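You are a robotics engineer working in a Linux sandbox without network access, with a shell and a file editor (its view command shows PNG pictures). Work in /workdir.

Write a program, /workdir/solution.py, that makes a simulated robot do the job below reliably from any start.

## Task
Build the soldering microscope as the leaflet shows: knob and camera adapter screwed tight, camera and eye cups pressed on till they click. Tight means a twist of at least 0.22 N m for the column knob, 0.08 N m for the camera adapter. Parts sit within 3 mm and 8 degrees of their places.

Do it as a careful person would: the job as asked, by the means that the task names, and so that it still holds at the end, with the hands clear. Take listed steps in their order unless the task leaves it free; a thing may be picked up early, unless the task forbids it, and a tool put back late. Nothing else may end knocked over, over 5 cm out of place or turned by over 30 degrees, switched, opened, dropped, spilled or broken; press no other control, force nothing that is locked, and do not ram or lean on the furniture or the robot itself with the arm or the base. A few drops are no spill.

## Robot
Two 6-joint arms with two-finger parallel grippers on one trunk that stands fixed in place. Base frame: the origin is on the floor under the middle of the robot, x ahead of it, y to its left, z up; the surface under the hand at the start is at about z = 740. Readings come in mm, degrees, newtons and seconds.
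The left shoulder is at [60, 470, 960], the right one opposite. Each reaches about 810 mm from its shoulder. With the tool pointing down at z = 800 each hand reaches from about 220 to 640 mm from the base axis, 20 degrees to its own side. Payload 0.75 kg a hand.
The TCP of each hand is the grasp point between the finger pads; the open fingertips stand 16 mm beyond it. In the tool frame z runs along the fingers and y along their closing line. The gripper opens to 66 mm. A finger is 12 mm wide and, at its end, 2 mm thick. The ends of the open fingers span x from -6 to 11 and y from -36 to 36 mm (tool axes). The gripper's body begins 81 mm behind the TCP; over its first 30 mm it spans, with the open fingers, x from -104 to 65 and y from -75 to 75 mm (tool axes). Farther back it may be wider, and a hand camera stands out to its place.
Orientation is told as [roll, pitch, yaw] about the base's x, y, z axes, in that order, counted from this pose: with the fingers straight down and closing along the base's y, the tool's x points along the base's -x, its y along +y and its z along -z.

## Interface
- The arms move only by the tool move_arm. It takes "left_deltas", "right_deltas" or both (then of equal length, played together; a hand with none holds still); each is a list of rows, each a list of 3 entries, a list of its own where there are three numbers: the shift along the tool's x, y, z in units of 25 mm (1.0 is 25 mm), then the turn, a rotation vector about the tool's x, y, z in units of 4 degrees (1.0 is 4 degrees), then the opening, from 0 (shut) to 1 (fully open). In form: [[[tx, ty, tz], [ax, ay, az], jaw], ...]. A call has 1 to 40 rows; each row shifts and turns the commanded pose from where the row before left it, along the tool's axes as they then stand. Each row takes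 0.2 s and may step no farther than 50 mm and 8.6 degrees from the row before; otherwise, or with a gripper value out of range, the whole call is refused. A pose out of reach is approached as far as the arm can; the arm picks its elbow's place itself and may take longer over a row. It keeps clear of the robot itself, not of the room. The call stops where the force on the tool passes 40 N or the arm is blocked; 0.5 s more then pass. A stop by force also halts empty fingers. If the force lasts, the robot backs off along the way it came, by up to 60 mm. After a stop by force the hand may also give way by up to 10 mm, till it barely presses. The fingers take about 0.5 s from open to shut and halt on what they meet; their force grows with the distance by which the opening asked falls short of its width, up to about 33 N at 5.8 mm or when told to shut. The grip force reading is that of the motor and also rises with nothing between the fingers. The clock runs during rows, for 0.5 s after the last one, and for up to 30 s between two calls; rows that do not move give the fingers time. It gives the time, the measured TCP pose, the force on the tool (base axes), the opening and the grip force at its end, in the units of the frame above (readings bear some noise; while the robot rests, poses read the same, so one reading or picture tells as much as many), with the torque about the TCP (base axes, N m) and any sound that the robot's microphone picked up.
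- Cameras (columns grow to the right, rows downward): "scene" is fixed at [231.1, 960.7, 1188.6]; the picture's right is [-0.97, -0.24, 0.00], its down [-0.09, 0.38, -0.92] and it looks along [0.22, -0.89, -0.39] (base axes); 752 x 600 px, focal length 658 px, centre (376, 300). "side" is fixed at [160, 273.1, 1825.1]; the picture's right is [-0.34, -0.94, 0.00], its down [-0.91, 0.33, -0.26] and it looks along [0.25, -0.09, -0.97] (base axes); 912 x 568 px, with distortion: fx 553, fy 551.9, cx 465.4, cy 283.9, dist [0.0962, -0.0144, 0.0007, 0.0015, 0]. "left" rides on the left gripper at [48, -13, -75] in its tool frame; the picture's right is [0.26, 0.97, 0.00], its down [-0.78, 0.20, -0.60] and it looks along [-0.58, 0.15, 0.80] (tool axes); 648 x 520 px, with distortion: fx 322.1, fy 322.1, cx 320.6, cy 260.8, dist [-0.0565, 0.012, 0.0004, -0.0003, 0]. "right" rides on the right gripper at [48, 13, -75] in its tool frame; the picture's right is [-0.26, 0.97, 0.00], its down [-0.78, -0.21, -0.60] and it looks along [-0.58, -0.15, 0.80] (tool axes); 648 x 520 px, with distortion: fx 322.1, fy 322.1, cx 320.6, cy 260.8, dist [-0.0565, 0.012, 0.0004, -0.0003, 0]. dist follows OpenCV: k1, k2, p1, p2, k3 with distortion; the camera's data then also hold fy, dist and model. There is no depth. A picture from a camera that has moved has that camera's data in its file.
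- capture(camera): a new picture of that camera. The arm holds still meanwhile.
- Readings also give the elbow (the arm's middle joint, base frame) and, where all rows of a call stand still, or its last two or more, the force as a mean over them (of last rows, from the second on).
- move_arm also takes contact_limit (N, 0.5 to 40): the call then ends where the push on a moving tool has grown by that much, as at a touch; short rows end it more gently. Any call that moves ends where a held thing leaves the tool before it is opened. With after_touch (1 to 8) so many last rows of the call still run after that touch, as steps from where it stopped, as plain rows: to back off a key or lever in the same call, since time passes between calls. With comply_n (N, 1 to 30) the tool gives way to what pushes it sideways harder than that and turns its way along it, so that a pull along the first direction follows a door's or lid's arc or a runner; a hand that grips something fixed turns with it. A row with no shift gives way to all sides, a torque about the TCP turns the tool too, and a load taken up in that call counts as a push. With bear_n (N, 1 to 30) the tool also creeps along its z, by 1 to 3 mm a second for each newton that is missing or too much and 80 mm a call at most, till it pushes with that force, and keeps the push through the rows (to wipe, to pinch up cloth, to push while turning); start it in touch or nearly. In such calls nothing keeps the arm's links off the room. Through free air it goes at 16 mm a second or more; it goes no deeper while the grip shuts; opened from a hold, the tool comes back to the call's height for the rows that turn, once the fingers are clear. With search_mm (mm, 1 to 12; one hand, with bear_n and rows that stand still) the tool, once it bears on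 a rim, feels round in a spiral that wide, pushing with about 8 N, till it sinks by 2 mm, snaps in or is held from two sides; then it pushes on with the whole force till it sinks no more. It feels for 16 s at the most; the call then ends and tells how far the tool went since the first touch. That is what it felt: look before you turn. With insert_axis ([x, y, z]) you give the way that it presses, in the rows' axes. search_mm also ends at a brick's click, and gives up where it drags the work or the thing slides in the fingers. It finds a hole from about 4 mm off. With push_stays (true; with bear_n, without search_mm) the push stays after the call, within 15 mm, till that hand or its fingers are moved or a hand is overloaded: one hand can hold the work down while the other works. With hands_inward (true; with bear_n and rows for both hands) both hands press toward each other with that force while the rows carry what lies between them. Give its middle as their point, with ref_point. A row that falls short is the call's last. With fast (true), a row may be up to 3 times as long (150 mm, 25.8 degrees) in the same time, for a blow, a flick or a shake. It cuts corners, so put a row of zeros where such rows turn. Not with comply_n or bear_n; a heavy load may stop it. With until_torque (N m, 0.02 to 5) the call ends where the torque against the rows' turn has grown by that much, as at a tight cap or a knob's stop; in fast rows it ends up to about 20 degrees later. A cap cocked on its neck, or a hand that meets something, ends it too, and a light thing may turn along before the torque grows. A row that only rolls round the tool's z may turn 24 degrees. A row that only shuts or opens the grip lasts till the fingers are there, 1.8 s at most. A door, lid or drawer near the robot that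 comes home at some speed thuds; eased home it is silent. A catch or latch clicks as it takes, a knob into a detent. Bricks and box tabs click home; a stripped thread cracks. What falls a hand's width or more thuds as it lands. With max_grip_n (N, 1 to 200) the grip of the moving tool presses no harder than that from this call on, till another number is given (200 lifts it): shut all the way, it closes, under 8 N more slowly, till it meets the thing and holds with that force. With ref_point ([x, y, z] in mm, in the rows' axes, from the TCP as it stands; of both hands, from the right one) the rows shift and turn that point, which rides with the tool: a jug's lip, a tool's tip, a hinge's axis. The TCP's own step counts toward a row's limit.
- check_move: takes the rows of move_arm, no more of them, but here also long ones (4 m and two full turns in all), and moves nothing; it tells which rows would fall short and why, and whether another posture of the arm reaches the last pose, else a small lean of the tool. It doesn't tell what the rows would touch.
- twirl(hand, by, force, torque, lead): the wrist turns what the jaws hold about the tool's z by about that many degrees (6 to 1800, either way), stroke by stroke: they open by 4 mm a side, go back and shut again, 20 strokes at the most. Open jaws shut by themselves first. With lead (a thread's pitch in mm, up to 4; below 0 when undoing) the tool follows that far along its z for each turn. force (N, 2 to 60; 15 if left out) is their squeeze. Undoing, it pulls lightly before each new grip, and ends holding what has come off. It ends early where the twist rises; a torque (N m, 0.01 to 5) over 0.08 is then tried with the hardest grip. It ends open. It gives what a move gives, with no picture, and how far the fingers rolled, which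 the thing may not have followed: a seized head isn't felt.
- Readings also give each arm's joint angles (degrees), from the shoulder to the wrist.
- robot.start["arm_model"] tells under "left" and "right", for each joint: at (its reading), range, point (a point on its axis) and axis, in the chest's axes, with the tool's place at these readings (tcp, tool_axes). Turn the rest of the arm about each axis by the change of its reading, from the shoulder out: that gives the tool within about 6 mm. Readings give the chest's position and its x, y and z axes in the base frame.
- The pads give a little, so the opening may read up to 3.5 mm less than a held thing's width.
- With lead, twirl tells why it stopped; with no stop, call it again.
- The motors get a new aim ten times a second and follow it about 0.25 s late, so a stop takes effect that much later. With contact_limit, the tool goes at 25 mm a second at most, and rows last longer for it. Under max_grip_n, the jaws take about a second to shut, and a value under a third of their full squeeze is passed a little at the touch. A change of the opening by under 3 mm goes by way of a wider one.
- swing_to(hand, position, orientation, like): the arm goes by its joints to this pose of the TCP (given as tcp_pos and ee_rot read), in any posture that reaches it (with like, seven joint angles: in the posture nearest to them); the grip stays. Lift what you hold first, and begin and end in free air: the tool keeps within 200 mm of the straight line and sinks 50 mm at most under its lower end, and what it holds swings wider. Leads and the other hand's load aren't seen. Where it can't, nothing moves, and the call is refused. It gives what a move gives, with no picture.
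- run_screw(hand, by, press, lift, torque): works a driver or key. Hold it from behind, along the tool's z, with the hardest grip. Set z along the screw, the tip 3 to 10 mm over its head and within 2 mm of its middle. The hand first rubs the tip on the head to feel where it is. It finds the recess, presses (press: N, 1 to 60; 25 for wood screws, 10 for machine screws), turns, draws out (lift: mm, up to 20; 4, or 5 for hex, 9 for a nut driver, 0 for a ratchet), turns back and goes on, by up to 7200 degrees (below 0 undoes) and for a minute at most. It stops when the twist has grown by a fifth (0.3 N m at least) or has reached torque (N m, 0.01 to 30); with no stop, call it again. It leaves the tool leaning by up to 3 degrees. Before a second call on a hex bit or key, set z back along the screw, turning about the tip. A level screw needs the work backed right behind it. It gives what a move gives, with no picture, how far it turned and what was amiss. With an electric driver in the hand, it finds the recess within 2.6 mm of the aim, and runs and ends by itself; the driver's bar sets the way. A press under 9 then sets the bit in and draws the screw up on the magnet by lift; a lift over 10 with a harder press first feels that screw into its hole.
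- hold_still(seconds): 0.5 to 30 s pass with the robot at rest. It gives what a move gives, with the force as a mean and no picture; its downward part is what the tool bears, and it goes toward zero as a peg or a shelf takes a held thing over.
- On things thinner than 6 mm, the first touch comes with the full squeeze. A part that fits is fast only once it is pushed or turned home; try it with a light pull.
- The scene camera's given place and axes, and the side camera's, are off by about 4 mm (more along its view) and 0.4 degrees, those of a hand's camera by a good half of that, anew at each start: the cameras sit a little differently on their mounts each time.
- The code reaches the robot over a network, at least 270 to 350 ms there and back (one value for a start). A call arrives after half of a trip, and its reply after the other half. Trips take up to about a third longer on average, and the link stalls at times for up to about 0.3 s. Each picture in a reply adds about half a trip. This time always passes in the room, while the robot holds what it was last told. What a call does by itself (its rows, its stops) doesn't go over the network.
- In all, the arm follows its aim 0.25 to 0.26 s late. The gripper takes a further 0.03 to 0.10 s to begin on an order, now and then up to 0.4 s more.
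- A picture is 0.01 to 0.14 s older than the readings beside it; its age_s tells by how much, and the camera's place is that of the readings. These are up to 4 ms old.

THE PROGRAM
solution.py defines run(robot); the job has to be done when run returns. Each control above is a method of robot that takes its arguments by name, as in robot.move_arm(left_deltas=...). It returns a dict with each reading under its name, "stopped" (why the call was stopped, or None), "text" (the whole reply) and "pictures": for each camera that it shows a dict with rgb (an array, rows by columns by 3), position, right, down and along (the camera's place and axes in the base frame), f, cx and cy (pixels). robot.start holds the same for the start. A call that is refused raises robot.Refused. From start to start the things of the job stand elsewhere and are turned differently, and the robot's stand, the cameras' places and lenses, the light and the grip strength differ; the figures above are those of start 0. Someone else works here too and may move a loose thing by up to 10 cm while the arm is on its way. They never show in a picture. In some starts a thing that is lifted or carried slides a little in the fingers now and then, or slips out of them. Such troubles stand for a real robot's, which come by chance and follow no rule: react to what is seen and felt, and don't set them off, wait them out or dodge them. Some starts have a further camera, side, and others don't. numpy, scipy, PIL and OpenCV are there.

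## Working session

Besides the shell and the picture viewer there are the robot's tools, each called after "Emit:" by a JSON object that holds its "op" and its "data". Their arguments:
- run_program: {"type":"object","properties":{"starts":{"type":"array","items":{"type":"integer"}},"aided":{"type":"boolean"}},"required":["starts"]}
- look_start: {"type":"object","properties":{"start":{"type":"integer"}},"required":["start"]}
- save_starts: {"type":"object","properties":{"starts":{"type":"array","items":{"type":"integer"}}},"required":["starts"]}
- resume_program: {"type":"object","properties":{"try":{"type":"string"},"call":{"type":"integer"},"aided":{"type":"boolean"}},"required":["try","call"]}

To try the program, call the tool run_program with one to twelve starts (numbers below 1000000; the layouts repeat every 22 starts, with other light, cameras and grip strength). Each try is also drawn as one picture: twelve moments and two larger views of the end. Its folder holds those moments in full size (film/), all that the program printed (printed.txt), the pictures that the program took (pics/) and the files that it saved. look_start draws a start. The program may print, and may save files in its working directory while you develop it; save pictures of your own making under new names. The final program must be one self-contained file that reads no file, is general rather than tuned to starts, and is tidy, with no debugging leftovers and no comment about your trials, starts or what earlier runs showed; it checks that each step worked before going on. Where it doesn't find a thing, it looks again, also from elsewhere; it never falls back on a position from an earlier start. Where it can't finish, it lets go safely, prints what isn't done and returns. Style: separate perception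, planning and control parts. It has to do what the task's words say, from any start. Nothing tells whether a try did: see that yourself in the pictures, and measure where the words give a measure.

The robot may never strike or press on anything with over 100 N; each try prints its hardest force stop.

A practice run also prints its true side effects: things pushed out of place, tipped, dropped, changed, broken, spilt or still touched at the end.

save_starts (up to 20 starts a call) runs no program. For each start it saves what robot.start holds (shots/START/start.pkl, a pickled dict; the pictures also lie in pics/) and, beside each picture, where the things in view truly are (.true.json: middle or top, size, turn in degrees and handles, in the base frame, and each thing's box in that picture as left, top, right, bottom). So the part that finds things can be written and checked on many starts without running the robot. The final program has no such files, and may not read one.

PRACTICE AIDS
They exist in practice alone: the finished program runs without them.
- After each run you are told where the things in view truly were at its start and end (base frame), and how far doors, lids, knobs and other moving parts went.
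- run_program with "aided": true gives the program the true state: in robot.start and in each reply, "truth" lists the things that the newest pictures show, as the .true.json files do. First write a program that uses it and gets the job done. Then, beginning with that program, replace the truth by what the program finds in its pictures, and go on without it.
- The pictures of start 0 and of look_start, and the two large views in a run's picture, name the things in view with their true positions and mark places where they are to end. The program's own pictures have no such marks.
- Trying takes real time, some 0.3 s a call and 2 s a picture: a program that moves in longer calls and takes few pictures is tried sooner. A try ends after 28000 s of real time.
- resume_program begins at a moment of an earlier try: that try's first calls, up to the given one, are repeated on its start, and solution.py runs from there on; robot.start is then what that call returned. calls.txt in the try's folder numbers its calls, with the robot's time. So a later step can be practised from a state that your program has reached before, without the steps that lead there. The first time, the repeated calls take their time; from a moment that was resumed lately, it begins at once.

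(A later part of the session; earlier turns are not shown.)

```bash
cd /workdir; cat src/head.py src/a_geometry.py src/b_models.py
```

```text
"""Builds the soldering microscope of the leaflet with two arms."""

import itertools
import math

import cv2
import numpy as np
from scipy.spatial import ConvexHull
# ======================================================================================
# Geometry: poses, solids and the arm's kinematics
# ======================================================================================

UP = np.array([0.0, 0.0, 1.0])


def rot_x(deg):
    c, s = math.cos(math.radians(deg)), math.sin(math.radians(deg))
    return np.array([[1, 0, 0], [0, c, -s], [0, s, c]])


def rot_y(deg):
    c, s = math.cos(math.radians(deg)), math.sin(math.radians(deg))
    return np.array([[c, 0, s], [0, 1, 0], [-s, 0, c]])


def rot_z(deg):
    c, s = math.cos(math.radians(deg)), math.sin(math.radians(deg))
    return np.array([[c, -s, 0], [s, c, 0], [0, 0, 1]])


def rot_vec(vector):
    """Rotation matrix of a rotation vector in degrees."""
    return cv2.Rodrigues(np.radians(np.asarray(vector, float)))[0]


def vec_of(rotation):
    """Rotation vector in degrees of a rotation matrix."""
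    return np.degrees(cv2.Rodrigues(np.ascontiguousarray(rotation, float))[0].ravel())


def unit(v):
    v = np.asarray(v, float)
    return v / np.maximum(np.linalg.norm(v, axis=-1, keepdims=True), 1e-12)


def norm(v):
    return float(np.linalg.norm(v))


def angle_between(a, b):
    return math.degrees(math.acos(np.clip(unit(a) @ unit(b), -1, 1)))


def wrap(deg, period=360.0):
    return (deg + period / 2) % period - period / 2


def swing(a, b):
    """Smallest rotation that takes direction a to direction b."""
    axis = np.cross(a, b)
    if norm(axis) < 1e-9:
        axis = np.cross(a, [0.6, 0.8, 0.013])
    return rot_vec(unit(axis) * angle_between(a, b))


def pose(position=(0, 0, 0), rotation=None):
    T = np.eye(4)
    T[:3, 3] = position
    if rotation is not None:
        T[:3, :3] = rotation
    return T


def inverse(T):
    return pose(-T[:3, :3].T @ T[:3, 3], T[:3, :3].T)


def apply(T, points):
    return np.asarray(points, float) @ T[:3, :3].T + T[:3, 3]


def shifted(T, offset):
    return pose(T[:3, 3] + offset, T[:3, :3])


def nudged(T, twist):
    """T shifted by twist[:3] (mm) and turned about its origin by twist[3:] (degrees), base axes."""
    return pose(T[:3, 3] + twist[:3], rot_vec(twist[3:6]) @ T[:3, :3])


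def twist_between(A, B):
    """The twist that nudges pose A to pose B."""
    return np.r_[B[:3, 3] - A[:3, 3], vec_of(B[:3, :3] @ A[:3, :3].T)]


def turned_about(T, point, rotation):
    return pose(point + rotation @ (T[:3, 3] - point), rotation @ T[:3, :3])


def yaw_of(T):
    return math.degrees(math.atan2(T[1, 0] - T[0, 1], T[0, 0] + T[1, 1]))


def tube(r, z0, z1, colour, bore=0.0, at=(0, 0, 0), turn=None, top=None):
    """A cylinder or tube along z of a frame placed by `at` and `turn`."""
    frame = pose(at, turn) @ pose((0, 0, (z0 + z1) / 2))
    return [(False, frame, (r, bore, (z1 - z0) / 2), colour, top or colour)]


def box(x, y, z, colour, at=(0, 0, 0), turn=None, top=None):
    """A box that spans the ranges x, y and z of a frame placed by `at` and `turn`."""
    spans = np.array([x, y, z], float)
    frame = pose(at, turn) @ pose(spans.mean(1))
    return [(True, frame, np.abs(spans[:, 1] - spans[:, 0]) / 2, colour, top or colour)]


def slab(x, y, z, r, colour, top=None):
    """A box whose upright edges are rounded."""
    pieces = box((x[0] + r, x[1] - r), y, z, colour, top=top)
    pieces += box(x, (y[0] + r, y[1] - r), z, colour, top=top)
    for cx in (x[0] + r, x[1] - r):
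        for cy in (y[0] + r, y[1] - r):
            pieces += tube(r, z[0], z[1], colour, at=(cx, cy, 0), top=top)
    return pieces


class Solid:
    """A union of boxes and tubes, with the colours of their sides and tops."""

    def __init__(self, is_box, frames, sizes, sides, tops):
        self.is_box, self.frames, self.sizes = is_box, frames, sizes
        self.sides, self.tops = sides, tops
        self.half = np.where(is_box[:, None], sizes, sizes[:, [0, 0, 2]])
        self.reach = np.where(is_box, np.linalg.norm(sizes, axis=1), np.hypot(sizes[:, 0], sizes[:, 2]))

    @staticmethod
    def of(pieces):
        columns = list(zip(*pieces))
        return Solid(np.array(columns[0], bool), *(np.array(c, float) for c in columns[1:]))

    @staticmethod
    def union(solids):
        return Solid(*(np.concatenate(c) for c in zip(*(s.columns() for s in solids))))

    def columns(self):
        return self.is_box, self.frames, self.sizes, self.sides, self.tops

    def __len__(self):
        return len(self.is_box)

    def placed(self, T):
        return Solid(self.is_box, T @ self.frames, self.sizes, self.sides, self.tops)

    def subset(self, keep):
        return Solid(*(c[keep] for c in self.columns()))

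    def local(self, points):
        """Points in the frame of each piece: (pieces, points, 3)."""
        return (points[None] - self.frames[:, None, :3, 3]) @ self.frames[:, :3, :3]

    def piece_distances(self, points):
        """Signed distance of each point from each piece: (pieces, points)."""
        p = np.abs(self.local(points))
        gap = p - self.sizes[:, None]
        round_ = ~self.is_box
        radius = np.hypot(p[round_, :, 0], p[round_, :, 1])
        bore = self.sizes[round_, 1:2]
        gap[round_, :, 0] = radius - self.sizes[round_, 0:1]
        gap[round_, :, 1] = np.where(bore > 0, bore - radius, -1e3)
        outside = np.maximum(gap, 0)
        return np.sqrt(np.einsum("mnk,mnk->mn", outside, outside)) + np.minimum(gap.max(2), 0)

    def distance(self, points, limit=60.0):
        """Signed distance of each point from the solid, cut off at limit."""
        low, high = points.min(0), points.max(0)
        extent = np.einsum("mij,mj->mi", np.abs(self.frames[:, :3, :3]), self.half) + limit
        centres = self.frames[:, :3, 3]
        near = ((centres + extent > low) & (centres - extent < high)).all(1)
        if not near.any():
            return np.full(len(points), limit)
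        return np.minimum(self.subset(near).piece_distances(points).min(0), limit)

    def cast(self, origin, rays):
        """First hit of unit rays: depth (inf for none), piece and outward normal."""
        count = len(rays)
        depth, piece, normal = np.full(count, np.inf), np.full(count, -1), np.zeros((count, 3))
        towards = self.frames[:, :3, 3] - origin
        ahead = towards @ rays.T
        miss = (towards ** 2).sum(1)[:, None] - ahead ** 2
        m, n = np.nonzero((miss < self.reach[:, None] ** 2) & (ahead > -self.reach[:, None]))
        if not len(m):
            return depth, piece, normal
        axes = self.frames[m, :3, :3]
        o = np.einsum("mi,mij->mj", -towards, self.frames[:, :3, :3])[m]
        d = np.einsum("ni,nij->nj", rays[n], axes)
        d[np.abs(d) < 1e-9] = 1e-9
        size, is_box = self.sizes[m], self.is_box[m]
        margin = size / np.abs(d)
        enter, leave = -o / d - margin, -o / d + margin
        a = d[:, 0] ** 2 + d[:, 1] ** 2
        middle = -(o[:, 0] * d[:, 0] + o[:, 1] * d[:, 1]) / a
        closest = o[:, 0] ** 2 + o[:, 1] ** 2 - a * middle ** 2
        outer = np.sqrt(np.maximum(size[:, 0] ** 2 - closest, 0) / a)
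        inner = np.sqrt(np.maximum(size[:, 1] ** 2 - closest, 0) / a)
        enter[~is_box, :2] = (middle - outer)[~is_box, None]
        leave[~is_box, :2] = (middle + outer)[~is_box, None]
        face, t = enter.argmax(1), enter.max(1)
        in_bore = ~is_box & (np.abs(t - middle) < inner)
        t = np.where(in_bore, middle + inner, t)
        hit = np.nonzero((t < leave.min(1)) & (t > 1.0))[0]
        hit = hit[np.argsort(-t[hit])]
        chosen = np.full(count, -1)
        chosen[n[hit]] = hit
        seen = chosen >= 0
        k = chosen[seen]
        local = -np.sign(d[k]) * np.eye(3)[face[k]]
        curved = ~is_box[k] & ((face[k] < 2) | in_bore[k])
        radial = unit((o[k] + d[k] * t[k, None]) * [1, 1, 0]) * np.where(in_bore[k], -1, 1)[:, None]
        local[curved] = radial[curved]
        depth[seen], piece[seen] = t[k], m[k]
        normal[seen] = np.einsum("nij,nj->ni", axes[k], local)
        return depth, piece, normal

    def outline(self, eye, spacings):
        """Points on the edges and, seen from eye, on the contours: piece, scaled place, tangent."""
        pieces, places, tangents = [], [], []

        def add(index, place, tangent):
            pieces.append(np.full(len(place), index))
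            places.append(place)
            tangents.append(np.broadcast_to(tangent, place.shape))

        def along(half, spacing):
            count = int(np.clip(2 * half / spacing, 1, 60))
            return (np.arange(count) + 0.5) / count * 2 - 1

        eyes = self.local(np.asarray(eye)[None])[:, 0]
        for index, (is_box, size, spacing) in enumerate(zip(self.is_box, self.sizes, spacings)):
            if is_box:
                for axis in range(3):
                    if size[axis] < spacing / 2:
                        continue
                    run = along(size[axis], spacing)
                    place = np.empty((4, len(run), 3))
                    place[:, :, axis] = run
                    place[:, :, (axis + 1) % 3] = [[1], [1], [-1], [-1]]
                    place[:, :, (axis + 2) % 3] = [[1], [-1], [1], [-1]]
                    add(index, place.reshape(-1, 3), np.eye(3)[axis])
                continue
            for share in (1.0, size[1] / size[0])[:1 + int(size[1] > 0)]:
                count = int(np.clip(2 * math.pi * size[0] * share / spacing, 10, 72))
                turn = np.arange(count) * (2 * math.pi / count)
                c, s = np.cos(turn), np.sin(turn)
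                for end in (1.0, -1.0) if size[2] > 0.3 else (1.0,):
                    add(index, np.stack([c * share, s * share, 0 * c + end], 1), np.stack([-s, c, 0 * c], 1))
            distance = math.hypot(*eyes[index, :2])
            if distance > size[0] and size[2] > spacing / 3:
                run = along(size[2], spacing)
                for sign in (1, -1):
                    turn = math.atan2(eyes[index, 1], eyes[index, 0]) + sign * math.acos(size[0] / distance)
                    add(index, np.stack([0 * run + math.cos(turn), 0 * run + math.sin(turn), run], 1), UP)
        return np.concatenate(pieces), np.concatenate(places), np.concatenate(tangents)

    def points_at(self, piece, place):
        frames = self.frames[piece]
        return np.einsum("nij,nj->ni", frames[:, :3, :3], place * self.half[piece]) + frames[:, :3, 3]

    def skin(self, spacing):
        """Points spread over the edges and flanks of the solid."""
        points = [self.points_at(*self.outline(eye, [spacing] * len(self))[:2])
                  for eye in ([900, 0, 0], [0, 900, 0], [640, 640, 0], [640, -640, 0])]
        points = np.concatenate(points)
        points = points[self.distance(points) > -0.3]
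        return points[np.unique(np.round(points / (0.7 * spacing)), axis=0, return_index=True)[1]]


HANDS = ("left", "right")
SIDE = {"left": 1.0, "right": -1.0}
OTHER = {"left": "right", "right": "left"}
TOOL_DOWN = np.diag([-1.0, 1.0, -1.0])
UPPER_ARM, FOREARM, WRIST_TO_TCP = np.array([60.0, 0.0, 300.0]), 300.0, 199.7
JOINT_LOW = np.array([-175.0, -104.0, 2.0, -175.0, -105.0, -175.0])
JOINT_HIGH = np.array([175.0, 70.0, 178.0, 175.0, 126.0, 175.0])


def shoulder(hand):
    return np.array([60.0, 470.0 * SIDE[hand], 960.0])


def chain(hand, q):
    """Tool pose, a point on each joint's axis and each axis, at the joint angles q."""
    s = -SIDE[hand]
    base = rot_z(s * q[0])
    upper = base @ rot_y(q[1])
    fore = upper @ rot_y(q[2])
    rolled = fore @ rot_z(s * q[3])
    tool = rolled @ rot_y(q[4]) @ rot_z(s * q[5])
    root = shoulder(hand)
    elbow = root + upper @ UPPER_ARM
    wrist = elbow + fore[:, 2] * FOREARM
    points = np.array([root, root, elbow, wrist, wrist, wrist])
    axes = np.array([s * UP, base[:, 1], base[:, 1], s * fore[:, 2], rolled[:, 1], s * tool[:, 2]])
    return pose(wrist + tool[:, 2] * WRIST_TO_TCP, tool), points, axes


def forward(hand, q):
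    return chain(hand, q)[0]


def joints_for(hand, T):
    """Joint angles, elbow up and wrist bent forward, for a tool pose; None beyond the arm's length."""
    s = -SIDE[hand]
    w = T[:3, 3] - T[:3, 2] * WRIST_TO_TCP - shoulder(hand)
    r = math.hypot(w[0], w[1])
    d, upper = math.hypot(r, w[2]), math.hypot(UPPER_ARM[0], UPPER_ARM[2])
    if not 120 < d < upper + FOREARM:
        return None
    azimuth, lean = math.degrees(math.atan2(w[1], w[0])), math.degrees(math.atan2(r, w[2]))
    a = math.degrees(math.acos((upper ** 2 + d * d - FOREARM ** 2) / (2 * upper * d)))
    b = math.degrees(math.acos((FOREARM ** 2 + d * d - upper ** 2) / (2 * FOREARM * d)))
    lift = lean - a - math.degrees(math.atan2(UPPER_ARM[0], UPPER_ARM[2]))
    M = (rot_z(azimuth) @ rot_y(lean + b)).T @ T[:3, :3]
    return np.array([s * azimuth, lift, lean + b - lift, s * math.degrees(math.atan2(M[1, 2], M[0, 2])),
                     math.degrees(math.acos(max(-1.0, min(1.0, M[2, 2])))),
                     s * math.degrees(math.atan2(M[2, 1], -M[2, 0]))])
# ======================================================================================
# Models: the kit, the robot's hand and the known world (mm; a part's z is its axis)
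# ======================================================================================

MIRROR = (math.nan,) * 3
BLACK, WHITE, GREEN, WOOD = (62, 62, 68), (225, 225, 222), (75, 150, 120), (175, 168, 152)
BLUE, YELLOW, RED, BRASS = (50, 125, 215), (205, 160, 40), (200, 75, 65), (170, 140, 50)
BROWN, GLASS, NAVY = (100, 75, 50), (45, 47, 55), (55, 70, 130)
TABLE_Z, MAT_X, MAT_Y, MAT_TOP = 740.0, (-163.0, 157.0), 400.0, 9.0
BASE_TOP, COLUMN_X = 27.2, 98.0
UPRIGHT, FLIPPED, LYING = np.eye(3), rot_y(180), rot_y(90)


def disc(r, z, colour, x=0.0):
    return tube(r, z, z + 0.05, colour, at=(x, 0, 0))


class Kind:
    """A kind of thing: its shape, how it may rest and the turn after which it looks alike."""

    def __init__(self, name, pieces, rests=(UPRIGHT,), period=0.0):
        self.name, self.solid, self.rests, self.period = name, Solid.of(pieces), rests, period
        self.skin = self.solid.skin(5.0)
        self.middle = (self.skin.min(0) + self.skin.max(0)) / 2
        self.radius = float(np.linalg.norm(self.skin - self.middle, axis=1).max())

    @property
    def is_round(self):
        return self.period == 0


def stand_pieces():
    outline, column = ((-87.5, 131.3), (-84.3, 84.3)), (COLUMN_X, 0, 0)
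    pieces = slab(*outline, (MAT_TOP, 23), 17.6, BLACK) + slab(*outline, (23, BASE_TOP), 17.6, WHITE)
    pieces += box((-28.5, 28.5), (-50.5, 50.5), (BASE_TOP - 0.1, BASE_TOP + 0.02), BLACK)
    for side in (1, -1):
        pieces += tube(4, BASE_TOP, BASE_TOP + 14, MIRROR, at=(0, 69 * side, 0))
        pieces += tube(2.5, BASE_TOP, BASE_TOP + 8, MIRROR, at=(42, 34 * side, 0))
    pieces += tube(24, BASE_TOP, 33.7, BLACK, at=column) + tube(17, 33.7, 119.4, MIRROR, at=column)
    return pieces + tube(12, 119.4, 212, MIRROR, at=column) + tube(4, 212, 220, MIRROR, at=column)


def focus_arm_pieces():
    pieces = tube(36.9, 0.9, 17.6, WHITE, 25.3) + tube(20.9, 0, 44, WHITE, 12.7, at=(COLUMN_X, 0, 0))
    pieces += box((44.2, 81.4), (-18.7, 18.7), (3, 39), WHITE) + box((28, 50), (-15.9, 15.9), (2, 17.2), WHITE)
    for roll in (90, -90):
        pieces += tube(16.8, 27, 43.8, BLACK, at=(63.2, 0, 21.6), turn=rot_x(roll))
    return pieces


def head_pieces():
    pieces = slab((-31.8, 26.2), (-52, 52), (8.9, 31.9), 10.3, WHITE) + tube(18, 0, 8.9, MIRROR)
    pieces += tube(11.5, 31.9, 36.6, MIRROR, at=(9.2, 0, 0))
    for side in (1, -1):
        pieces += tube(14.8, -8, 29.3, BLACK, 11.7, at=(-19.5, 33 * side, 31.9), turn=rot_y(-30))
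    return pieces


ANY_REST = (UPRIGHT, FLIPPED, LYING)
ON_ITS_SIDE = (UPRIGHT, rot_x(90), rot_x(-90))
MAT = Kind("mat", slab(MAT_X, (-MAT_Y, MAT_Y), (0, MAT_TOP), 8, BROWN, GREEN), period=360)
STAND = Kind("stand", stand_pieces(), period=360)
LEAFLET = Kind("leaflet", box((0, 4), (-212, 212), (0, 305), WHITE, turn=rot_y(30)), period=360)
PLATE = Kind("stage plate", box((-28, 28), (-50, 50), (0, 9), BLUE), period=180)
CLIP = Kind("stage clip", tube(8, 0, 17, MIRROR) + box((-46, -4), (-4.4, 4.4), (5.5, 6.8), MIRROR), ON_ITS_SIDE, 360)
LAMP = Kind("spot lamp", tube(12.8, 0, 15.5, BLACK) + tube(8.8, 15.5, 46, YELLOW)
            + tube(10, -14, 14, YELLOW, at=(3.4, 0, 50.2), turn=rot_y(118)), ON_ITS_SIDE, 360)
RING_LIGHT = Kind("ring light", tube(42, 1, 15.7, BLACK, 23.9) + tube(19.8, 0, 24, BLACK, 12.7, at=(COLUMN_X, 0, 0))
                  + box((36, 83), (-13.7, 13.7), (1, 11.7), BLACK) + disc(4.5, 11.7, RED, 61), period=360)
LENS = Kind("guard lens", tube(22.3, 0, 10.3, BLACK) + tube(27.8, 10.3, 19, RED) + disc(20.8, 19, GLASS)
            + disc(9.4, 19.05, NAVY), ANY_REST)
SLEEVE = Kind("spacer sleeve", tube(17.8, 0, 22, BRASS, 13), (UPRIGHT, LYING))
FOCUS_ARM = Kind("focus arm", focus_arm_pieces(), period=360)
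WASHER = Kind("column washer", tube(18.7, 0, 4, BLACK, 13.1))
KNOB = Kind("column knob", tube(17.7, 0, 11, BLACK) + tube(19.8, 11, 24, BLACK), (UPRIGHT, LYING))
ZOOM = Kind("zoom body", tube(24.3, 0, 32.2, BLACK) + tube(28.9, 32.2, 69.6, WHITE) + tube(19.7, 69.6, 78, MIRROR)
            + disc(14.9, 78, GLASS), ANY_REST)
HEAD = Kind("prism head", head_pieces(), period=360)
ADAPTER = Kind("camera adapter", tube(15.8, 0, 31.9, MIRROR) + tube(11.5, 31.9, 38, BLACK) + disc(3.5, 38, NAVY),
               (UPRIGHT, LYING))
CAMERA = Kind("camera", tube(16.5, 0, 7.7, BLACK) + tube(21.8, 7.7, 32.8, BLUE), ANY_REST)
EYEPIECE = Kind("eyepiece", tube(11.3, 0, 22.5, MIRROR) + tube(15, 22.5, 43.8, BLACK) + tube(15.05, 31, 33, YELLOW, 14)
                + tube(11.7, 43.8, 49, BLACK) + disc(4.4, 49, NAVY), ANY_REST)
CUP = Kind("eye cup", tube(17, 0, 13, BLACK, 12.2), (UPRIGHT, LYING))
KIT = (PLATE, CLIP, CLIP, LAMP, LAMP, RING_LIGHT, LENS, SLEEVE, FOCUS_ARM, WASHER, KNOB, ZOOM, HEAD, ADAPTER,
       CAMERA, EYEPIECE, EYEPIECE, CUP, CUP)
TABLE = Solid.of(box((190, 1300), (-1200, 1200), (TABLE_Z - 40, TABLE_Z), WOOD))
TRUNK = Solid.of(box((-300, 195), (-610, 610), (760, 836), BLACK) + tube(60, 836, 990, BLACK, at=(60, 470, 0))
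                 + tube(60, 836, 990, BLACK, at=(60, -470, 0)))


def corners(x, y, z):
    return np.array(list(itertools.product(x, y, z)), float)


def hull_points(vertices, spacing):
    """Points spread over the convex hull of some vertices, the vertices included."""
    points = []
    for a, b, c in vertices[ConvexHull(vertices).simplices]:
        count = math.ceil(2 * max(norm(a - b), norm(b - c), norm(c - a)) / spacing)
        points += [a + (b - a) * i / count + (c - a) * j / count for i in range(count + 1) for j in range(count + 1 - i)]
    points = np.array(points)
    return np.r_[vertices, points[np.unique(np.round(points / spacing), axis=0, return_index=True)[1]]]


FULL_OPENING = 66.0
TIP_FRONT, TIP_BACK = np.array([8.38, 0.55, 17.5]), np.array([-1.59, 0.13, 16.46])
BACK_EDGE, FRONT_EDGE = np.array([-23.06, 5.91, -45.0]), np.array([16.91, 19.07, -25.0])
FINGER_HULLS = (
    np.array([TIP_FRONT, TIP_BACK, (8.4, 2, 15.5), (-1.6, 2, 15), (-25, 6, -50), (-25, 25, -50), (19, 5, -34),
              (19, 23, -34), (-22, 7, -58), (-22, 25, -58), (19, 7, -58), (19, 25, -58)]),
    np.array([(x, y, z) for y in (6, 26.5) for x, z in ((18, -34), (28, -43), (31, -49), (30, -56), (24, -62), (0, -58))]),
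    corners((-17, 24), (7, 33), (-98, -59)))
BODY_HULLS = (corners((-30, 31), (-75, 75), (-104, -96)), corners((-28, 28), (-31, 31), (-145, -104)),
              corners((-106, -28), (-23, 23), (-142, -97)), corners((30, 66), (-24, 24), (-96, -72)))
FINGER_SKIN = np.concatenate([hull_points(h, s) for h, s in zip(FINGER_HULLS, (5.0, 10.0, 14.0))])
BODY_SKIN = np.concatenate([hull_points(h, 16.0) for h in BODY_HULLS])
FINGER_PLANES = [ConvexHull(h).equations for h in FINGER_HULLS]
LINK_RADIUS = 38.0


def both_fingers(points, opening):
    """Points of the finger on the +y side, given from its pad, for both fingers in the tool frame."""
    points = points + [0, opening / 2, 0]
    return np.r_[points, points * [1, -1, 1]]


def finger_blockers(tool, opening):
    """The fingers as convex bodies, each a set of planes in the base frame."""
    bodies = []
    for planes, side in itertools.product(FINGER_PLANES, (1, -1)):
        normals = (planes[:, :3] * [1, side, 1]) @ tool[:3, :3].T
        bodies.append(np.c_[normals, planes[:, 3] - planes[:, 1] * opening / 2 - normals @ tool[:3, 3]])
    return bodies


def link_points(hand, q):
    """Points along the axes of the upper arm, the forearm and the wrist."""
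    T, joints, _ = chain(hand, q)
    root, elbow, wrist = joints[1:4]
    spans = ((root, elbow, np.linspace(0.6, 1, 4)), (elbow, wrist, np.linspace(0.1, 1, 10)), (wrist, T[:3, 3], [0.15, 0.3]))
    return np.concatenate([a + np.outer(shares, b - a) for a, b, shares in spans])


def nominal_mount(hand):
    """Pose of a hand's camera in the tool frame, by design."""
    s = SIDE[hand]
    u, _, vt = np.linalg.svd(np.array([[0.256 * s, 0.9667, 0], [-0.7757, 0.2053 * s, -0.5968],
                                       [-0.5769, 0.153 * s, 0.8024]]).T)
    return pose((47.7, -12.7 * s, -74.77 - 0.29 * s), u @ vt)


def spread(shift, turn):
    """Covariance of a twist from the standard deviations of its shifts and turns."""
    return np.diag(np.r_[np.broadcast_to(shift, 3), np.broadcast_to(turn, 3)] ** 2.0 + 1e-8)


def rotated_cov(cov, rotation):
    both = np.kron(np.eye(2), rotation)
    return both @ cov @ both.T


class Thing:
    """A thing in the room; cov is that of a twist about its middle, None if its pose is certain."""

    def __init__(self, kind, where=None, cov=None):
        self.kind, self.pose, self.cov = kind, where, cov
        self.seated = False

    @property
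    def solid(self):
        return self.kind.solid.placed(self.pose)

    @property
    def middle(self):
        return apply(self.pose, self.kind.middle)

    def nudge(self, twist):
        self.pose = shifted(turned_about(self.pose, self.middle, rot_vec(twist[3:])), twist[:3])


class World:
    """What is known about the table and the things on it."""

    def __init__(self):
        self.mat, self.stand, self.leaflet = Thing(MAT), Thing(STAND), Thing(LEAFLET)
        self.parts = [Thing(kind) for kind in KIT]
        self.clutter = []

    def things(self):
        return [t for t in [self.mat, self.stand, self.leaflet] + self.parts if t.pose is not None]

    def solids(self, without=()):
        return [TABLE, TRUNK] + [t.solid for t in self.things() if t not in without]

    def obstacles(self, without=()):
        return Solid.union(self.solids(without) + self.clutter)

    def ground(self, points):
        """Height of the mat or the table under points."""
        p = apply(inverse(self.mat.pose), points)
        return TABLE_Z + MAT_TOP * ((p[..., 0] > MAT_X[0]) & (p[..., 0] < MAT_X[1]) & (np.abs(p[..., 1]) < MAT_Y))
```

```bash
cd /workdir; cat src/c_vision.py src/d_detect.py
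```

```text
# ======================================================================================
# Perception: pictures, edges and pose fitting
# ======================================================================================


def sample(image, uv):
    """Bilinear values of an image at pixel places of any shape."""
    flat = np.asarray(uv, np.float32).reshape(-1, 2)
    padded = np.concatenate([flat, np.zeros((-len(flat) % 256, 2), np.float32)]).reshape(-1, 256, 2)
    values = cv2.remap(image, padded, None, cv2.INTER_LINEAR, borderMode=cv2.BORDER_REPLICATE)
    return values.reshape(-1, *image.shape[2:])[:len(flat)].reshape(uv.shape[:-1] + image.shape[2:])


class View:
    """A picture with its lens, its camera's pose and the convex bodies that block its sight."""

    def __init__(self, picture):
        self.image = np.asarray(picture["rgb"], np.float32)
        self.focal = np.array([picture["f"], picture.get("fy") or picture["f"]], float)
        self.centre = np.array([picture["cx"], picture["cy"]], float)
        self.dist = np.array(picture["dist"] if picture.get("dist") is not None else np.zeros(5), float)
        u, _, vt = np.linalg.svd(np.array([picture["right"], picture["down"], picture["along"]], float).T)
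        self.pose = pose(picture["position"], u @ vt)
        self.size = np.array(self.image.shape[1::-1])
        self.cov = spread(4.0, 0.4)
        self.blockers = []
        self.gain = np.ones(3)

    @property
    def eye(self):
        return self.pose[:3, 3]

    def nudge(self, twist):
        self.pose = nudged(self.pose, twist)

    def project(self, points):
        p = (np.asarray(points, float) - self.eye) @ self.pose[:3, :3]
        flat = np.clip(p[..., :2] / np.maximum(p[..., 2:], 1.0), -2, 2)
        x, y = flat[..., 0], flat[..., 1]
        k1, k2, p1, p2 = self.dist[:4]
        r2 = x * x + y * y
        grow = 1 + k1 * np.minimum(r2, 2.5) + k2 * np.minimum(r2, 2.5) ** 2
        uv = np.stack([x * grow + 2 * p1 * x * y + p2 * (r2 + 2 * x * x),
                       y * grow + p1 * (r2 + 2 * y * y) + 2 * p2 * x * y], -1) * self.focal + self.centre
        return np.where(p[..., 2:] > 10, uv, -1e4)

    def rays(self, uv):
        lens = np.array([[self.focal[0], 0, self.centre[0]], [0, self.focal[1], self.centre[1]], [0, 0, 1]])
        flat = cv2.undistortPoints(np.asarray(uv, float).reshape(-1, 1, 2), lens, self.dist).reshape(-1, 2)
        return unit(np.c_[flat, np.ones(len(flat))]) @ self.pose[:3, :3].T

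    def on_level(self, uv, z):
        rays = self.rays(uv)
        return self.eye + rays * ((z - self.eye[2]) / np.minimum(rays[:, 2:], -1e-3))

    def inside(self, uv, margin=4):
        return ((uv > margin) & (uv < self.size - 1 - margin)).all(-1)

    def pixel_size(self, point):
        """Millimetres that a pixel spans at a point."""
        return max(float((point - self.eye) @ self.pose[:3, 2]), 20.0) / self.focal[0]

    def blocked_depth(self, rays):
        """Depth at which each ray enters one of the blocking bodies, given as planes in the camera's frame."""
        depth, rays = np.full(len(rays), np.inf), rays @ self.pose[:3, :3]
        for planes in self.blockers:
            slope = rays @ planes[:, :3].T
            t = -planes[:, 3] / np.where(np.abs(slope) < 1e-9, 1e-9, slope)
            enter = np.where(slope < 0, t, -np.inf).max(1)
            leave = np.where(slope >= 0, t, np.inf).min(1)
            depth = np.where((enter < leave) & (enter > 0), np.minimum(depth, enter), depth)
        return depth

    def shade(self, scene, rays):
        """Expected depth, piece, normal and colour along rays; mirrors and the unknown are NaN."""
        depth, piece, normal = scene.cast(self.eye, rays)
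        on_top = np.einsum("ni,ni->n", normal, scene.frames[piece, :3, 2]) > 0.9
        colour = np.where(on_top[:, None], scene.tops[piece], scene.sides[piece])
        colour = colour * (0.64 + 0.36 * np.clip(normal[:, 2:], -0.5, 1)) * self.gain
        colour[piece < 0] = np.nan
        return depth, piece, normal, colour


class Edges:
    """Points on the visible edges of a solid in a view, with the contrast expected across them."""

    def __init__(self, view, solid, others, step=4.0, limit=260):
        sizes = np.linalg.norm(solid.frames[:, :3, 3] - view.eye, axis=1) / view.focal[0]
        piece, place, tangent = solid.outline(view.eye, np.maximum(step * sizes, 1.0))
        points = solid.points_at(piece, place)
        uv = view.project(points)
        keep = np.nonzero(view.inside(uv))[0]
        piece, place, points, uv = piece[keep], place[keep], points[keep], uv[keep]
        contour = ~solid.is_box[piece] & (tangent[keep, 2] == 1)
        tangent = np.einsum("nij,nj->ni", solid.frames[piece, :3, :3], tangent[keep])
        sight = points - view.eye
        depth = np.linalg.norm(sight, axis=1)
        across = np.cross(unit(sight), tangent)
        clear = np.linalg.norm(across, axis=1) > 0.2
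        across = unit(across)
        pixel = (depth / view.focal[0])[:, None]
        scene = Solid.union([solid] + list(others))
        rays = unit(np.concatenate([sight + across * pixel * k for k in (-0.1, 0.1, -1.6, 1.6)]))
        hit, which, normal, colour = (a.reshape(4, len(points), *a.shape[1:]) for a in view.shade(scene, rays))
        own = (which[:2] >= 0) & (which[:2] < len(solid)) & (hit[:2] < depth + 4 * np.sqrt(pixel[:, 0]))
        jump = np.abs(np.minimum(hit[0], 1e5) - np.minimum(hit[1], 1e5)) > 1.5
        crease = np.einsum("ni,ni->n", normal[0], normal[1]) < 0.8
        painted = np.nan_to_num(np.abs(colour[0] - colour[1]).sum(1)) > 30
        painted |= np.isnan(colour[0, :, 0]) != np.isnan(colour[1, :, 0])
        in_sight = (hit[:2] > depth - 1.2) | (contour & (which[:2] == piece))
        clear &= own.any(0) & in_sight.all(0) & (jump | crease | painted)
        clear &= hit[2:].min(0) > depth - 25
        for k in (-3.0, 3.0):
            clear &= view.blocked_depth(unit(sight + across * pixel * k)) > depth + 1.0
        contrast = colour[3] - colour[2]
        clear &= ~(np.linalg.norm(contrast, axis=1) < 7)
        keep = np.nonzero(clear)[0]
        keep = keep[np.unique(np.round(uv[keep] / 1.5), axis=0, return_index=True)[1]]
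        keep = np.sort(keep)[np.linspace(0, len(keep) - 1, min(limit, len(keep))).astype(int)]
        self.piece, self.place = piece[keep], place[keep]
        self.set_points(view, points[keep], tangent[keep], across[keep], np.nan_to_num(contrast[keep]))

    def set_points(self, view, points, tangent, across, contrast):
        self.points, self.uv, self.contrast = points, view.project(points), contrast
        self.sure = np.linalg.norm(contrast, axis=1) > 55
        self.normal = unit(view.project(points + 0.2 * tangent) - self.uv)[:, ::-1] * [1, -1]
        self.normal *= np.sign((self.normal * (view.project(points + 0.2 * across) - self.uv)).sum(1))[:, None]

    def __len__(self):
        return len(self.points)

    def response(self, gradient):
        """How well gradients (points, places, colour) answer to the expected contrast."""
        length = np.linalg.norm(gradient, axis=2)
        along = np.einsum("npc,nc->np", gradient, unit(self.contrast))
        return np.where(self.sure[:, None], np.maximum(1.5 * along - 0.5 * length, 0), 0.8 * length)

    def match(self, view, reach):
        """Offset (pixels) along each normal of the best edge in reach, its weight, and its brighter side."""
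        steps = np.arange(-math.ceil(reach) - 2, math.ceil(reach) + 2.1, 0.5)
        line = self.uv[:, None] + self.normal[:, None] * steps[:, None]
        run = (self.normal[:, ::-1] * [1, -1])[:, None]
        profile = sum(sample(view.image, line + k * run) for k in (-1, 0, 1)) / 3
        gradient = profile[:, 3:] - profile[:, :-3]
        steps = (steps[3:] + steps[:-3]) / 2
        response = self.response(gradient)
        middle = response[:, 1:-1]
        peak = (middle >= response[:, :-2]) & (middle > response[:, 2:])
        strength = middle / (middle + 14.0)
        score = peak * strength ** 2 * np.exp(-0.5 * (steps[1:-1] / reach) ** 2)
        rows, best = np.arange(len(self)), score.argmax(1)
        before, top, after = (response[rows, best + k] for k in range(3))
        offset = steps[best + 1] + 0.25 * (before - after) / np.minimum(before - 2 * top + after, -1e-6)
        weight = np.where((score[rows, best] > 0) & (top > 5), strength[rows, best], 0.0)
        return offset, weight, np.sign(gradient[rows, best + 1].sum(1))

    def best_shift(self, view, reach, rolls=(0.0,)):
        """Shift of the picture (pixels) and roll about the edges' middle that match best."""
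        step = max(1.0, reach / 14)
        image = cv2.GaussianBlur(view.image, (0, 0), 0.6 * step)
        axis = np.arange(-reach, reach + 0.1, step)
        shifts = np.stack(np.meshgrid(axis, axis), -1).reshape(-1, 2)
        middle, best = self.uv.mean(0), (-1.0, shifts[0], 0.0)
        for roll in rolls:
            turn = rot_z(roll)[:2, :2]
            places = ((self.uv - middle) @ turn.T + middle)[:, None] + shifts
            across = (self.normal @ turn.T * step)[:, None]
            response = self.response(sample(image, places + across) - sample(image, places - across))
            score = (response / (response + 35.0) * view.inside(places, 1)).mean(0)
            score *= 1 - 0.12 * (shifts ** 2).sum(1) / reach ** 2
            best = max(best, (score.max(), shifts[score.argmax()], roll), key=lambda entry: entry[0])
        return best[1], best[2]

    def gradient(self, view):
        """Change of each point's place across its edge (pixels) with its place in space."""
        moved = view.project(self.points[:, None] + 0.05 * np.eye(3))
        return np.einsum("nkc,nc->nk", moved - self.uv[:, None], self.normal) / 0.05


def twist_rows(gradient, points, origin):
    """Change of the edges' places with a twist about origin."""
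    return np.c_[gradient, np.radians(np.cross(points - origin, gradient))]


class JoinedEdges(Edges):
    """An even choice of points from several sets of edges."""

    def __init__(self, sets, limit=220):
        total = sum(len(edges) for edges in sets)
        keep = np.linspace(0, total - 1, min(limit, total)).astype(int)
        for name in ("points", "uv", "normal", "contrast", "sure"):
            setattr(self, name, np.concatenate([getattr(edges, name) for edges in sets])[keep])


class FingerEdges(Edges):
    """The straight contours of the hand's own fingers, for a view whose pose is in the tool frame."""

    def __init__(self, view, opening):
        lines = ((TIP_FRONT, TIP_BACK, np.linspace(0.2, 0.8, 8)), (TIP_BACK, BACK_EDGE, np.linspace(0.04, 1, 30)),
                 (TIP_FRONT, FRONT_EDGE, np.linspace(0.05, 0.9, 24)))
        points = both_fingers(np.concatenate([a + np.outer(run, b - a) for a, b, run in lines]), opening)
        tangent = both_fingers(np.concatenate([np.tile(unit(b - a), (len(run), 1)) for a, b, run in lines]), 0)
        inside = both_fingers(np.tile([4.0, 2.0, 5.0], (len(points) // 2, 1)), opening)
        self.set_points(view, points, tangent, unit(points - inside), np.full(points.shape, 100.0))


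def robust_step(rows, offsets, weights, scales, information, pull):
    """Least squares that discounts far offsets, with a prior given as information and its pull."""
    step = np.zeros(len(pull))
    for share in (1.0, 0.7, 0.5):
        weighted = rows * (weights / (1 + ((offsets - rows @ step) / (share * scales)) ** 2) ** 2)[:, None]
        total = information + rows.T @ weighted
        step = np.linalg.solve(total, pull + weighted.T @ offsets)
    return step, total


def fit_mount(hand, sights):
    """Pose of a hand's camera in the tool frame, from (view, opening) pairs that show its fingers."""
    mount, information = nominal_mount(hand), np.linalg.inv(spread(2.5, 0.25))
    for reach in (0, 12, 8, 5, 3, 2, 2):
        blocks = []
        for view, opening in sights:
            kept, view.pose = view.pose, mount
            edges = FingerEdges(view, opening)
            if reach:
                offset, weight, _ = edges.match(view, reach)
            else:
                offset, weight = edges.normal @ edges.best_shift(view, 26)[0], 0.01
            rows = -twist_rows(edges.gradient(view), edges.points, view.eye)
            blocks.append((rows, offset, weight * view.inside(edges.uv)))
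            view.pose = kept
        pull = information @ twist_between(mount, nominal_mount(hand))
        rows, offsets, weights = (np.concatenate(column) for column in zip(*blocks))
        mount = nudged(mount, robust_step(rows, offsets, weights, reach or 60, information, pull)[0])
    return mount


class Fit:
    """Adjusts cameras and uncertain things till the things' edges lie on those of the pictures.

    A carried thing rides with the camera. `support` is the share of a thing's edge points that were found,
    `seen` their number.
    """

    def __init__(self, views, things, world, carried=None):
        self.views, self.things, self.world, self.carried = views, things, world, carried
        self.movers = [m for m in list(views) + list(things) if m.cov is not None]
        count = 6 * len(self.movers)
        self.prior, self.moved = np.eye(count + len(views)) / 0.2 ** 2, np.zeros(count + len(views))
        for mover in self.movers:
            self.prior[self.slot(mover), self.slot(mover)] = np.linalg.inv(mover.cov)
        self.cov = np.linalg.inv(self.prior)
        self.support, self.seen = dict.fromkeys(things, 0.0), dict.fromkeys(things, 0)

    def slot(self, mover):
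        index = 6 * self.movers.index(mover)
        return slice(index, index + 6)

    def cov_of(self, mover):
        return self.cov[self.slot(mover), self.slot(mover)]

    def sightings(self):
        """For each thing in each view: its edges and their change with the unknowns."""
        found = []
        for thing in self.things:
            solid, others = thing.solid, self.world.solids(without=[thing])
            for view in self.views:
                if view.inside(view.project(apply(thing.pose, thing.kind.skin[::5]))).any():
                    edges = Edges(view, solid, others)
                    if len(edges) > 8:
                        gradient, rows = edges.gradient(view), np.zeros((len(edges), len(self.moved)))
                        if thing is not self.carried and view.cov is not None:
                            rows[:, self.slot(view)] = -twist_rows(gradient, edges.points, view.eye)
                        if thing.cov is not None:
                            rows[:, self.slot(thing)] = twist_rows(gradient, edges.points, thing.middle)
                        found.append((view, thing, edges, rows))
        return found

    def doubt(self, rows):
        """How far (pixels) edges may lie from where they are expected."""
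        return 3.5 * math.sqrt(np.einsum("ni,ij,nj->n", rows, self.cov, rows).mean())

    def solve(self, blocks):
        rows, offsets, weights, scales = (np.concatenate([np.broadcast_to(b[k], b[0].shape[:1 + (k == 0)]) for b in blocks])
                                          for k in range(4))
        step, information = robust_step(rows, offsets, weights, scales, self.prior, -self.prior @ self.moved)
        self.cov = np.linalg.inv(information)
        self.moved[:6 * len(self.movers)] += step[:6 * len(self.movers)]
        for mover in reversed(self.movers):
            before = mover.pose
            mover.nudge(step[self.slot(mover)])
            if self.carried is not None and mover in self.views:
                self.carried.pose = mover.pose @ inverse(before) @ self.carried.pose
        return step

    def shift_roughly(self, groups):
        """Moves each group of sightings of one view as a whole to where it matches best."""
        blocks = []
        for group in groups:
            view, rows = group[0][0], np.concatenate([entry[3] for entry in group])
            reach = min(self.doubt(rows), 60.0)
            if reach > 4:
                rolls = np.arange(-6, 6.1, 2) if reach > 25 and group[0][1].cov is None else (0.0,)
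                chosen = JoinedEdges([entry[2] for entry in group])
                shift, roll = chosen.best_shift(view, reach, rolls)
                edges = JoinedEdges([entry[2] for entry in group], len(rows))
                motion = (edges.uv - chosen.uv.mean(0)) @ (rot_z(roll)[:2, :2].T - np.eye(2)) + shift
                blocks.append((rows, (edges.normal * motion).sum(1), 4 / len(rows) / max(1.5, reach / 12) ** 2, 1e3))
        if blocks:
            self.solve(blocks)
        return bool(blocks)

    def run(self, rough=True):
        found = self.sightings()
        if rough:
            groups = [[s for s in found if s[0] is view and s[1].cov is None] for view in self.views]
            if self.shift_roughly([group for group in groups if group]):
                found = self.sightings()
            if self.shift_roughly([[s] for s in found if s[1].cov is not None]):
                found = self.sightings()
        reaches = {(view, thing): min(self.doubt(rows) + 1, 12.0) for view, thing, _, rows in found}
        for round_ in range(7):
            if not found:
                break
            blocks = []
            for view, thing, edges, rows in found:
                reach = max(reaches.get((view, thing), 2.0) * 0.65 ** round_, 2.0)
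                offset, weight, brighter = edges.match(view, reach)
                rows[:, 6 * len(self.movers) + self.views.index(view)] = -brighter
                noise = math.hypot(0.5, 0.12 / view.pixel_size(thing.middle))
                blocks.append((rows, offset, weight * min(1.0, 70 / len(edges)) / noise ** 2, reach))
            step = self.solve(blocks)
            change = max(np.abs(block[0] @ step).mean() for block in blocks)
            if round_ == 6 or (round_ > 0 and change < 0.35 and max(block[3] for block in blocks) < 3):
                self.judge(found, blocks, step)
                break
            found = self.sightings()
        return self

    def judge(self, found, blocks, step):
        for (view, thing, _, _), (rows, offset, weight, _) in zip(found, blocks):
            close = np.abs(offset - rows @ step) < max(1.0, 0.45 / view.pixel_size(thing.middle))
            self.support[thing] += (close & (weight > 0)).sum()
            self.seen[thing] += len(offset)
        for thing in self.things:
            self.support[thing] /= max(self.seen[thing], 1)


class Calibration:
    """Running estimate of how an arm's true tool pose differs from the one that its motors read.

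    The unknowns: shift and tilt of the arm's foot, an offset for each joint, the sag of four joints under
    the arm's weight, an offset of the tool, and a rest that holds only near the latest picture.
    """

    DEVIATIONS = np.r_[12, 12, 5, 0.15, 0.15, 1.2, 1.2, 1.2, 2.5, 2.5, 2.5, 1, 1, 0.7, 0.7, [0.3] * 3, [0.15] * 3,
                       [0.5] * 3, [0.12] * 3]
    SHIFT, TILT, OFFSET, SAG, TOOL, REST = (slice(a, b) for a, b in ((0, 3), (3, 5), (5, 11), (11, 15), (15, 21), (21, 27)))

    def __init__(self, hand):
        self.hand, self.mount = hand, nominal_mount(hand)
        self.value, self.cov = np.zeros(len(self.DEVIATIONS)), np.diag(self.DEVIATIONS ** 2)
        self.latest = pose()

    def loads(self, q):
        """Gravity's torque on the joints that sag, each as a share of its greatest."""
        T, points, axes = chain(self.hand, q)
        hand = apply(T, (-10, 0, -115))
        fore = (points[2] + points[3]) / 2
        levers = np.array([(hand + fore + points[2]) / 3, (hand + fore) / 2, hand, hand]) - points[1:5]
        return (axes[1:5, 1] * levers[:, 0] - axes[1:5, 0] * levers[:, 1]) / [480, 270, 85, 85]

    def nearness(self, T):
        gap = twist_between(self.latest, T)
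        return math.exp(-(norm(gap[:3]) / 200) ** 2 - (norm(gap[3:]) / 30) ** 2)

    def foot(self):
        root = shoulder(self.hand)
        return shifted(turned_about(pose(), root, rot_vec(np.r_[self.value[self.TILT], 0])), self.value[self.SHIFT])

    def true_joints(self, q):
        q = q + self.value[self.OFFSET]
        q[1:5] += self.value[self.SAG] * self.loads(q)
        return q

    def tool(self, q):
        """True tool pose at the joint readings q."""
        T = self.foot() @ forward(self.hand, self.true_joints(q)) @ nudged(pose(), self.value[self.TOOL])
        return nudged(T, self.value[self.REST] * self.nearness(T))

    def joints(self, T):
        """Joint readings at which the tool truly has the pose T; None if it is out of reach."""
        T = nudged(T, -self.value[self.REST] * self.nearness(T))
        q = joints_for(self.hand, inverse(self.foot()) @ T @ inverse(nudged(pose(), self.value[self.TOOL])))
        if q is None:
            return None
        q[1:5] -= self.value[self.SAG] * self.loads(q)
        return q - self.value[self.OFFSET]

    def place(self, view, q):
        """Gives a picture taken at q its camera's expected pose, and returns how that depends on the unknowns."""
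        share, rest = self.nearness(self.tool(q)), self.REST
        self.latest = self.tool(q)
        self.value[rest] *= share
        self.cov[rest] *= share
        self.cov[:, rest] *= share
        self.cov[rest, rest] += np.diag(self.DEVIATIONS[rest] ** 2) * (1.01 - share ** 2)
        T = self.tool(q)
        view.pose = T @ self.mount
        _, points, axes = chain(self.hand, self.true_joints(q))

        def shifts(directions):
            return np.c_[directions, 0 * directions]

        def turns(directions, through):
            return np.c_[np.radians(np.cross(directions, view.eye - through)), directions]

        joints, own, base = turns(axes, points), T[:3, :3].T, np.eye(3)
        change = np.r_[shifts(base), turns(base[:2], points[0]), joints, joints[1:5] * self.loads(q)[:, None],
                       shifts(own), turns(own, T[:3, 3]), shifts(base), turns(base, T[:3, 3])].T
        view.cov = change @ self.cov @ change.T
        return change

    def learn(self, change, twist, prior, posterior):
        """Takes in that a fit moved the camera by a twist and narrowed its covariance."""
        gain = self.cov @ change.T @ np.linalg.inv(prior)
        self.value += gain @ twist
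        self.cov -= gain @ (prior - posterior) @ gain.T
# ======================================================================================
# Perception: finding the mat and the parts
# ======================================================================================


def is_green(colours):
    r, g, b = np.moveaxis(colours, -1, 0)
    return (g > 1.35 * r) & (g > 1.03 * b) & (g < 1.7 * b) & (g > 45)


def table_grid(spacing, z):
    """Points over the part of the table that the arms can reach: (x, y, 3)."""
    x, y = np.meshgrid(np.arange(190, 900, spacing), np.arange(-880, 760, spacing), indexing="ij")
    return np.stack([x, y, np.full(x.shape, z)], -1).astype(float)


def find_mat(views):
    """Pose of the mat, and so of the stand on it, from the green in some views; None if there is too little."""
    spacing = 5.0
    grid = table_grid(spacing, TABLE_Z + MAT_TOP)
    votes = np.zeros(grid.shape[:2], np.float32)
    for view in views:
        uv = view.project(grid)
        colours = sample(view.image, uv)
        votes += view.inside(uv) * np.where(is_green(colours), 1.0, -1.0 * (colours.sum(-1) > 300))
    axis = np.arange(-450, 451, spacing)
    around = np.stack(np.meshgrid(axis, axis, indexing="ij"), -1)
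    best = (40000 / spacing ** 2, None)
    for yaw in np.arange(-40, 40.1, 2):
        x, y = np.moveaxis(around @ rot_z(yaw)[:2, :2], -1, 0)
        shape = (x > MAT_X[0]) & (x < MAT_X[1]) & (np.abs(y) < MAT_Y) & ~((x > -87) & (x < 131) & (np.abs(y) < 84))
        score = cv2.filter2D(votes, -1, shape.astype(np.float32), borderType=cv2.BORDER_CONSTANT)
        if score.max() > best[0]:
            best = (score.max(), pose(grid.reshape(-1, 3)[score.argmax()] - MAT_TOP * UP, rot_z(yaw)))
    return best[1]
```

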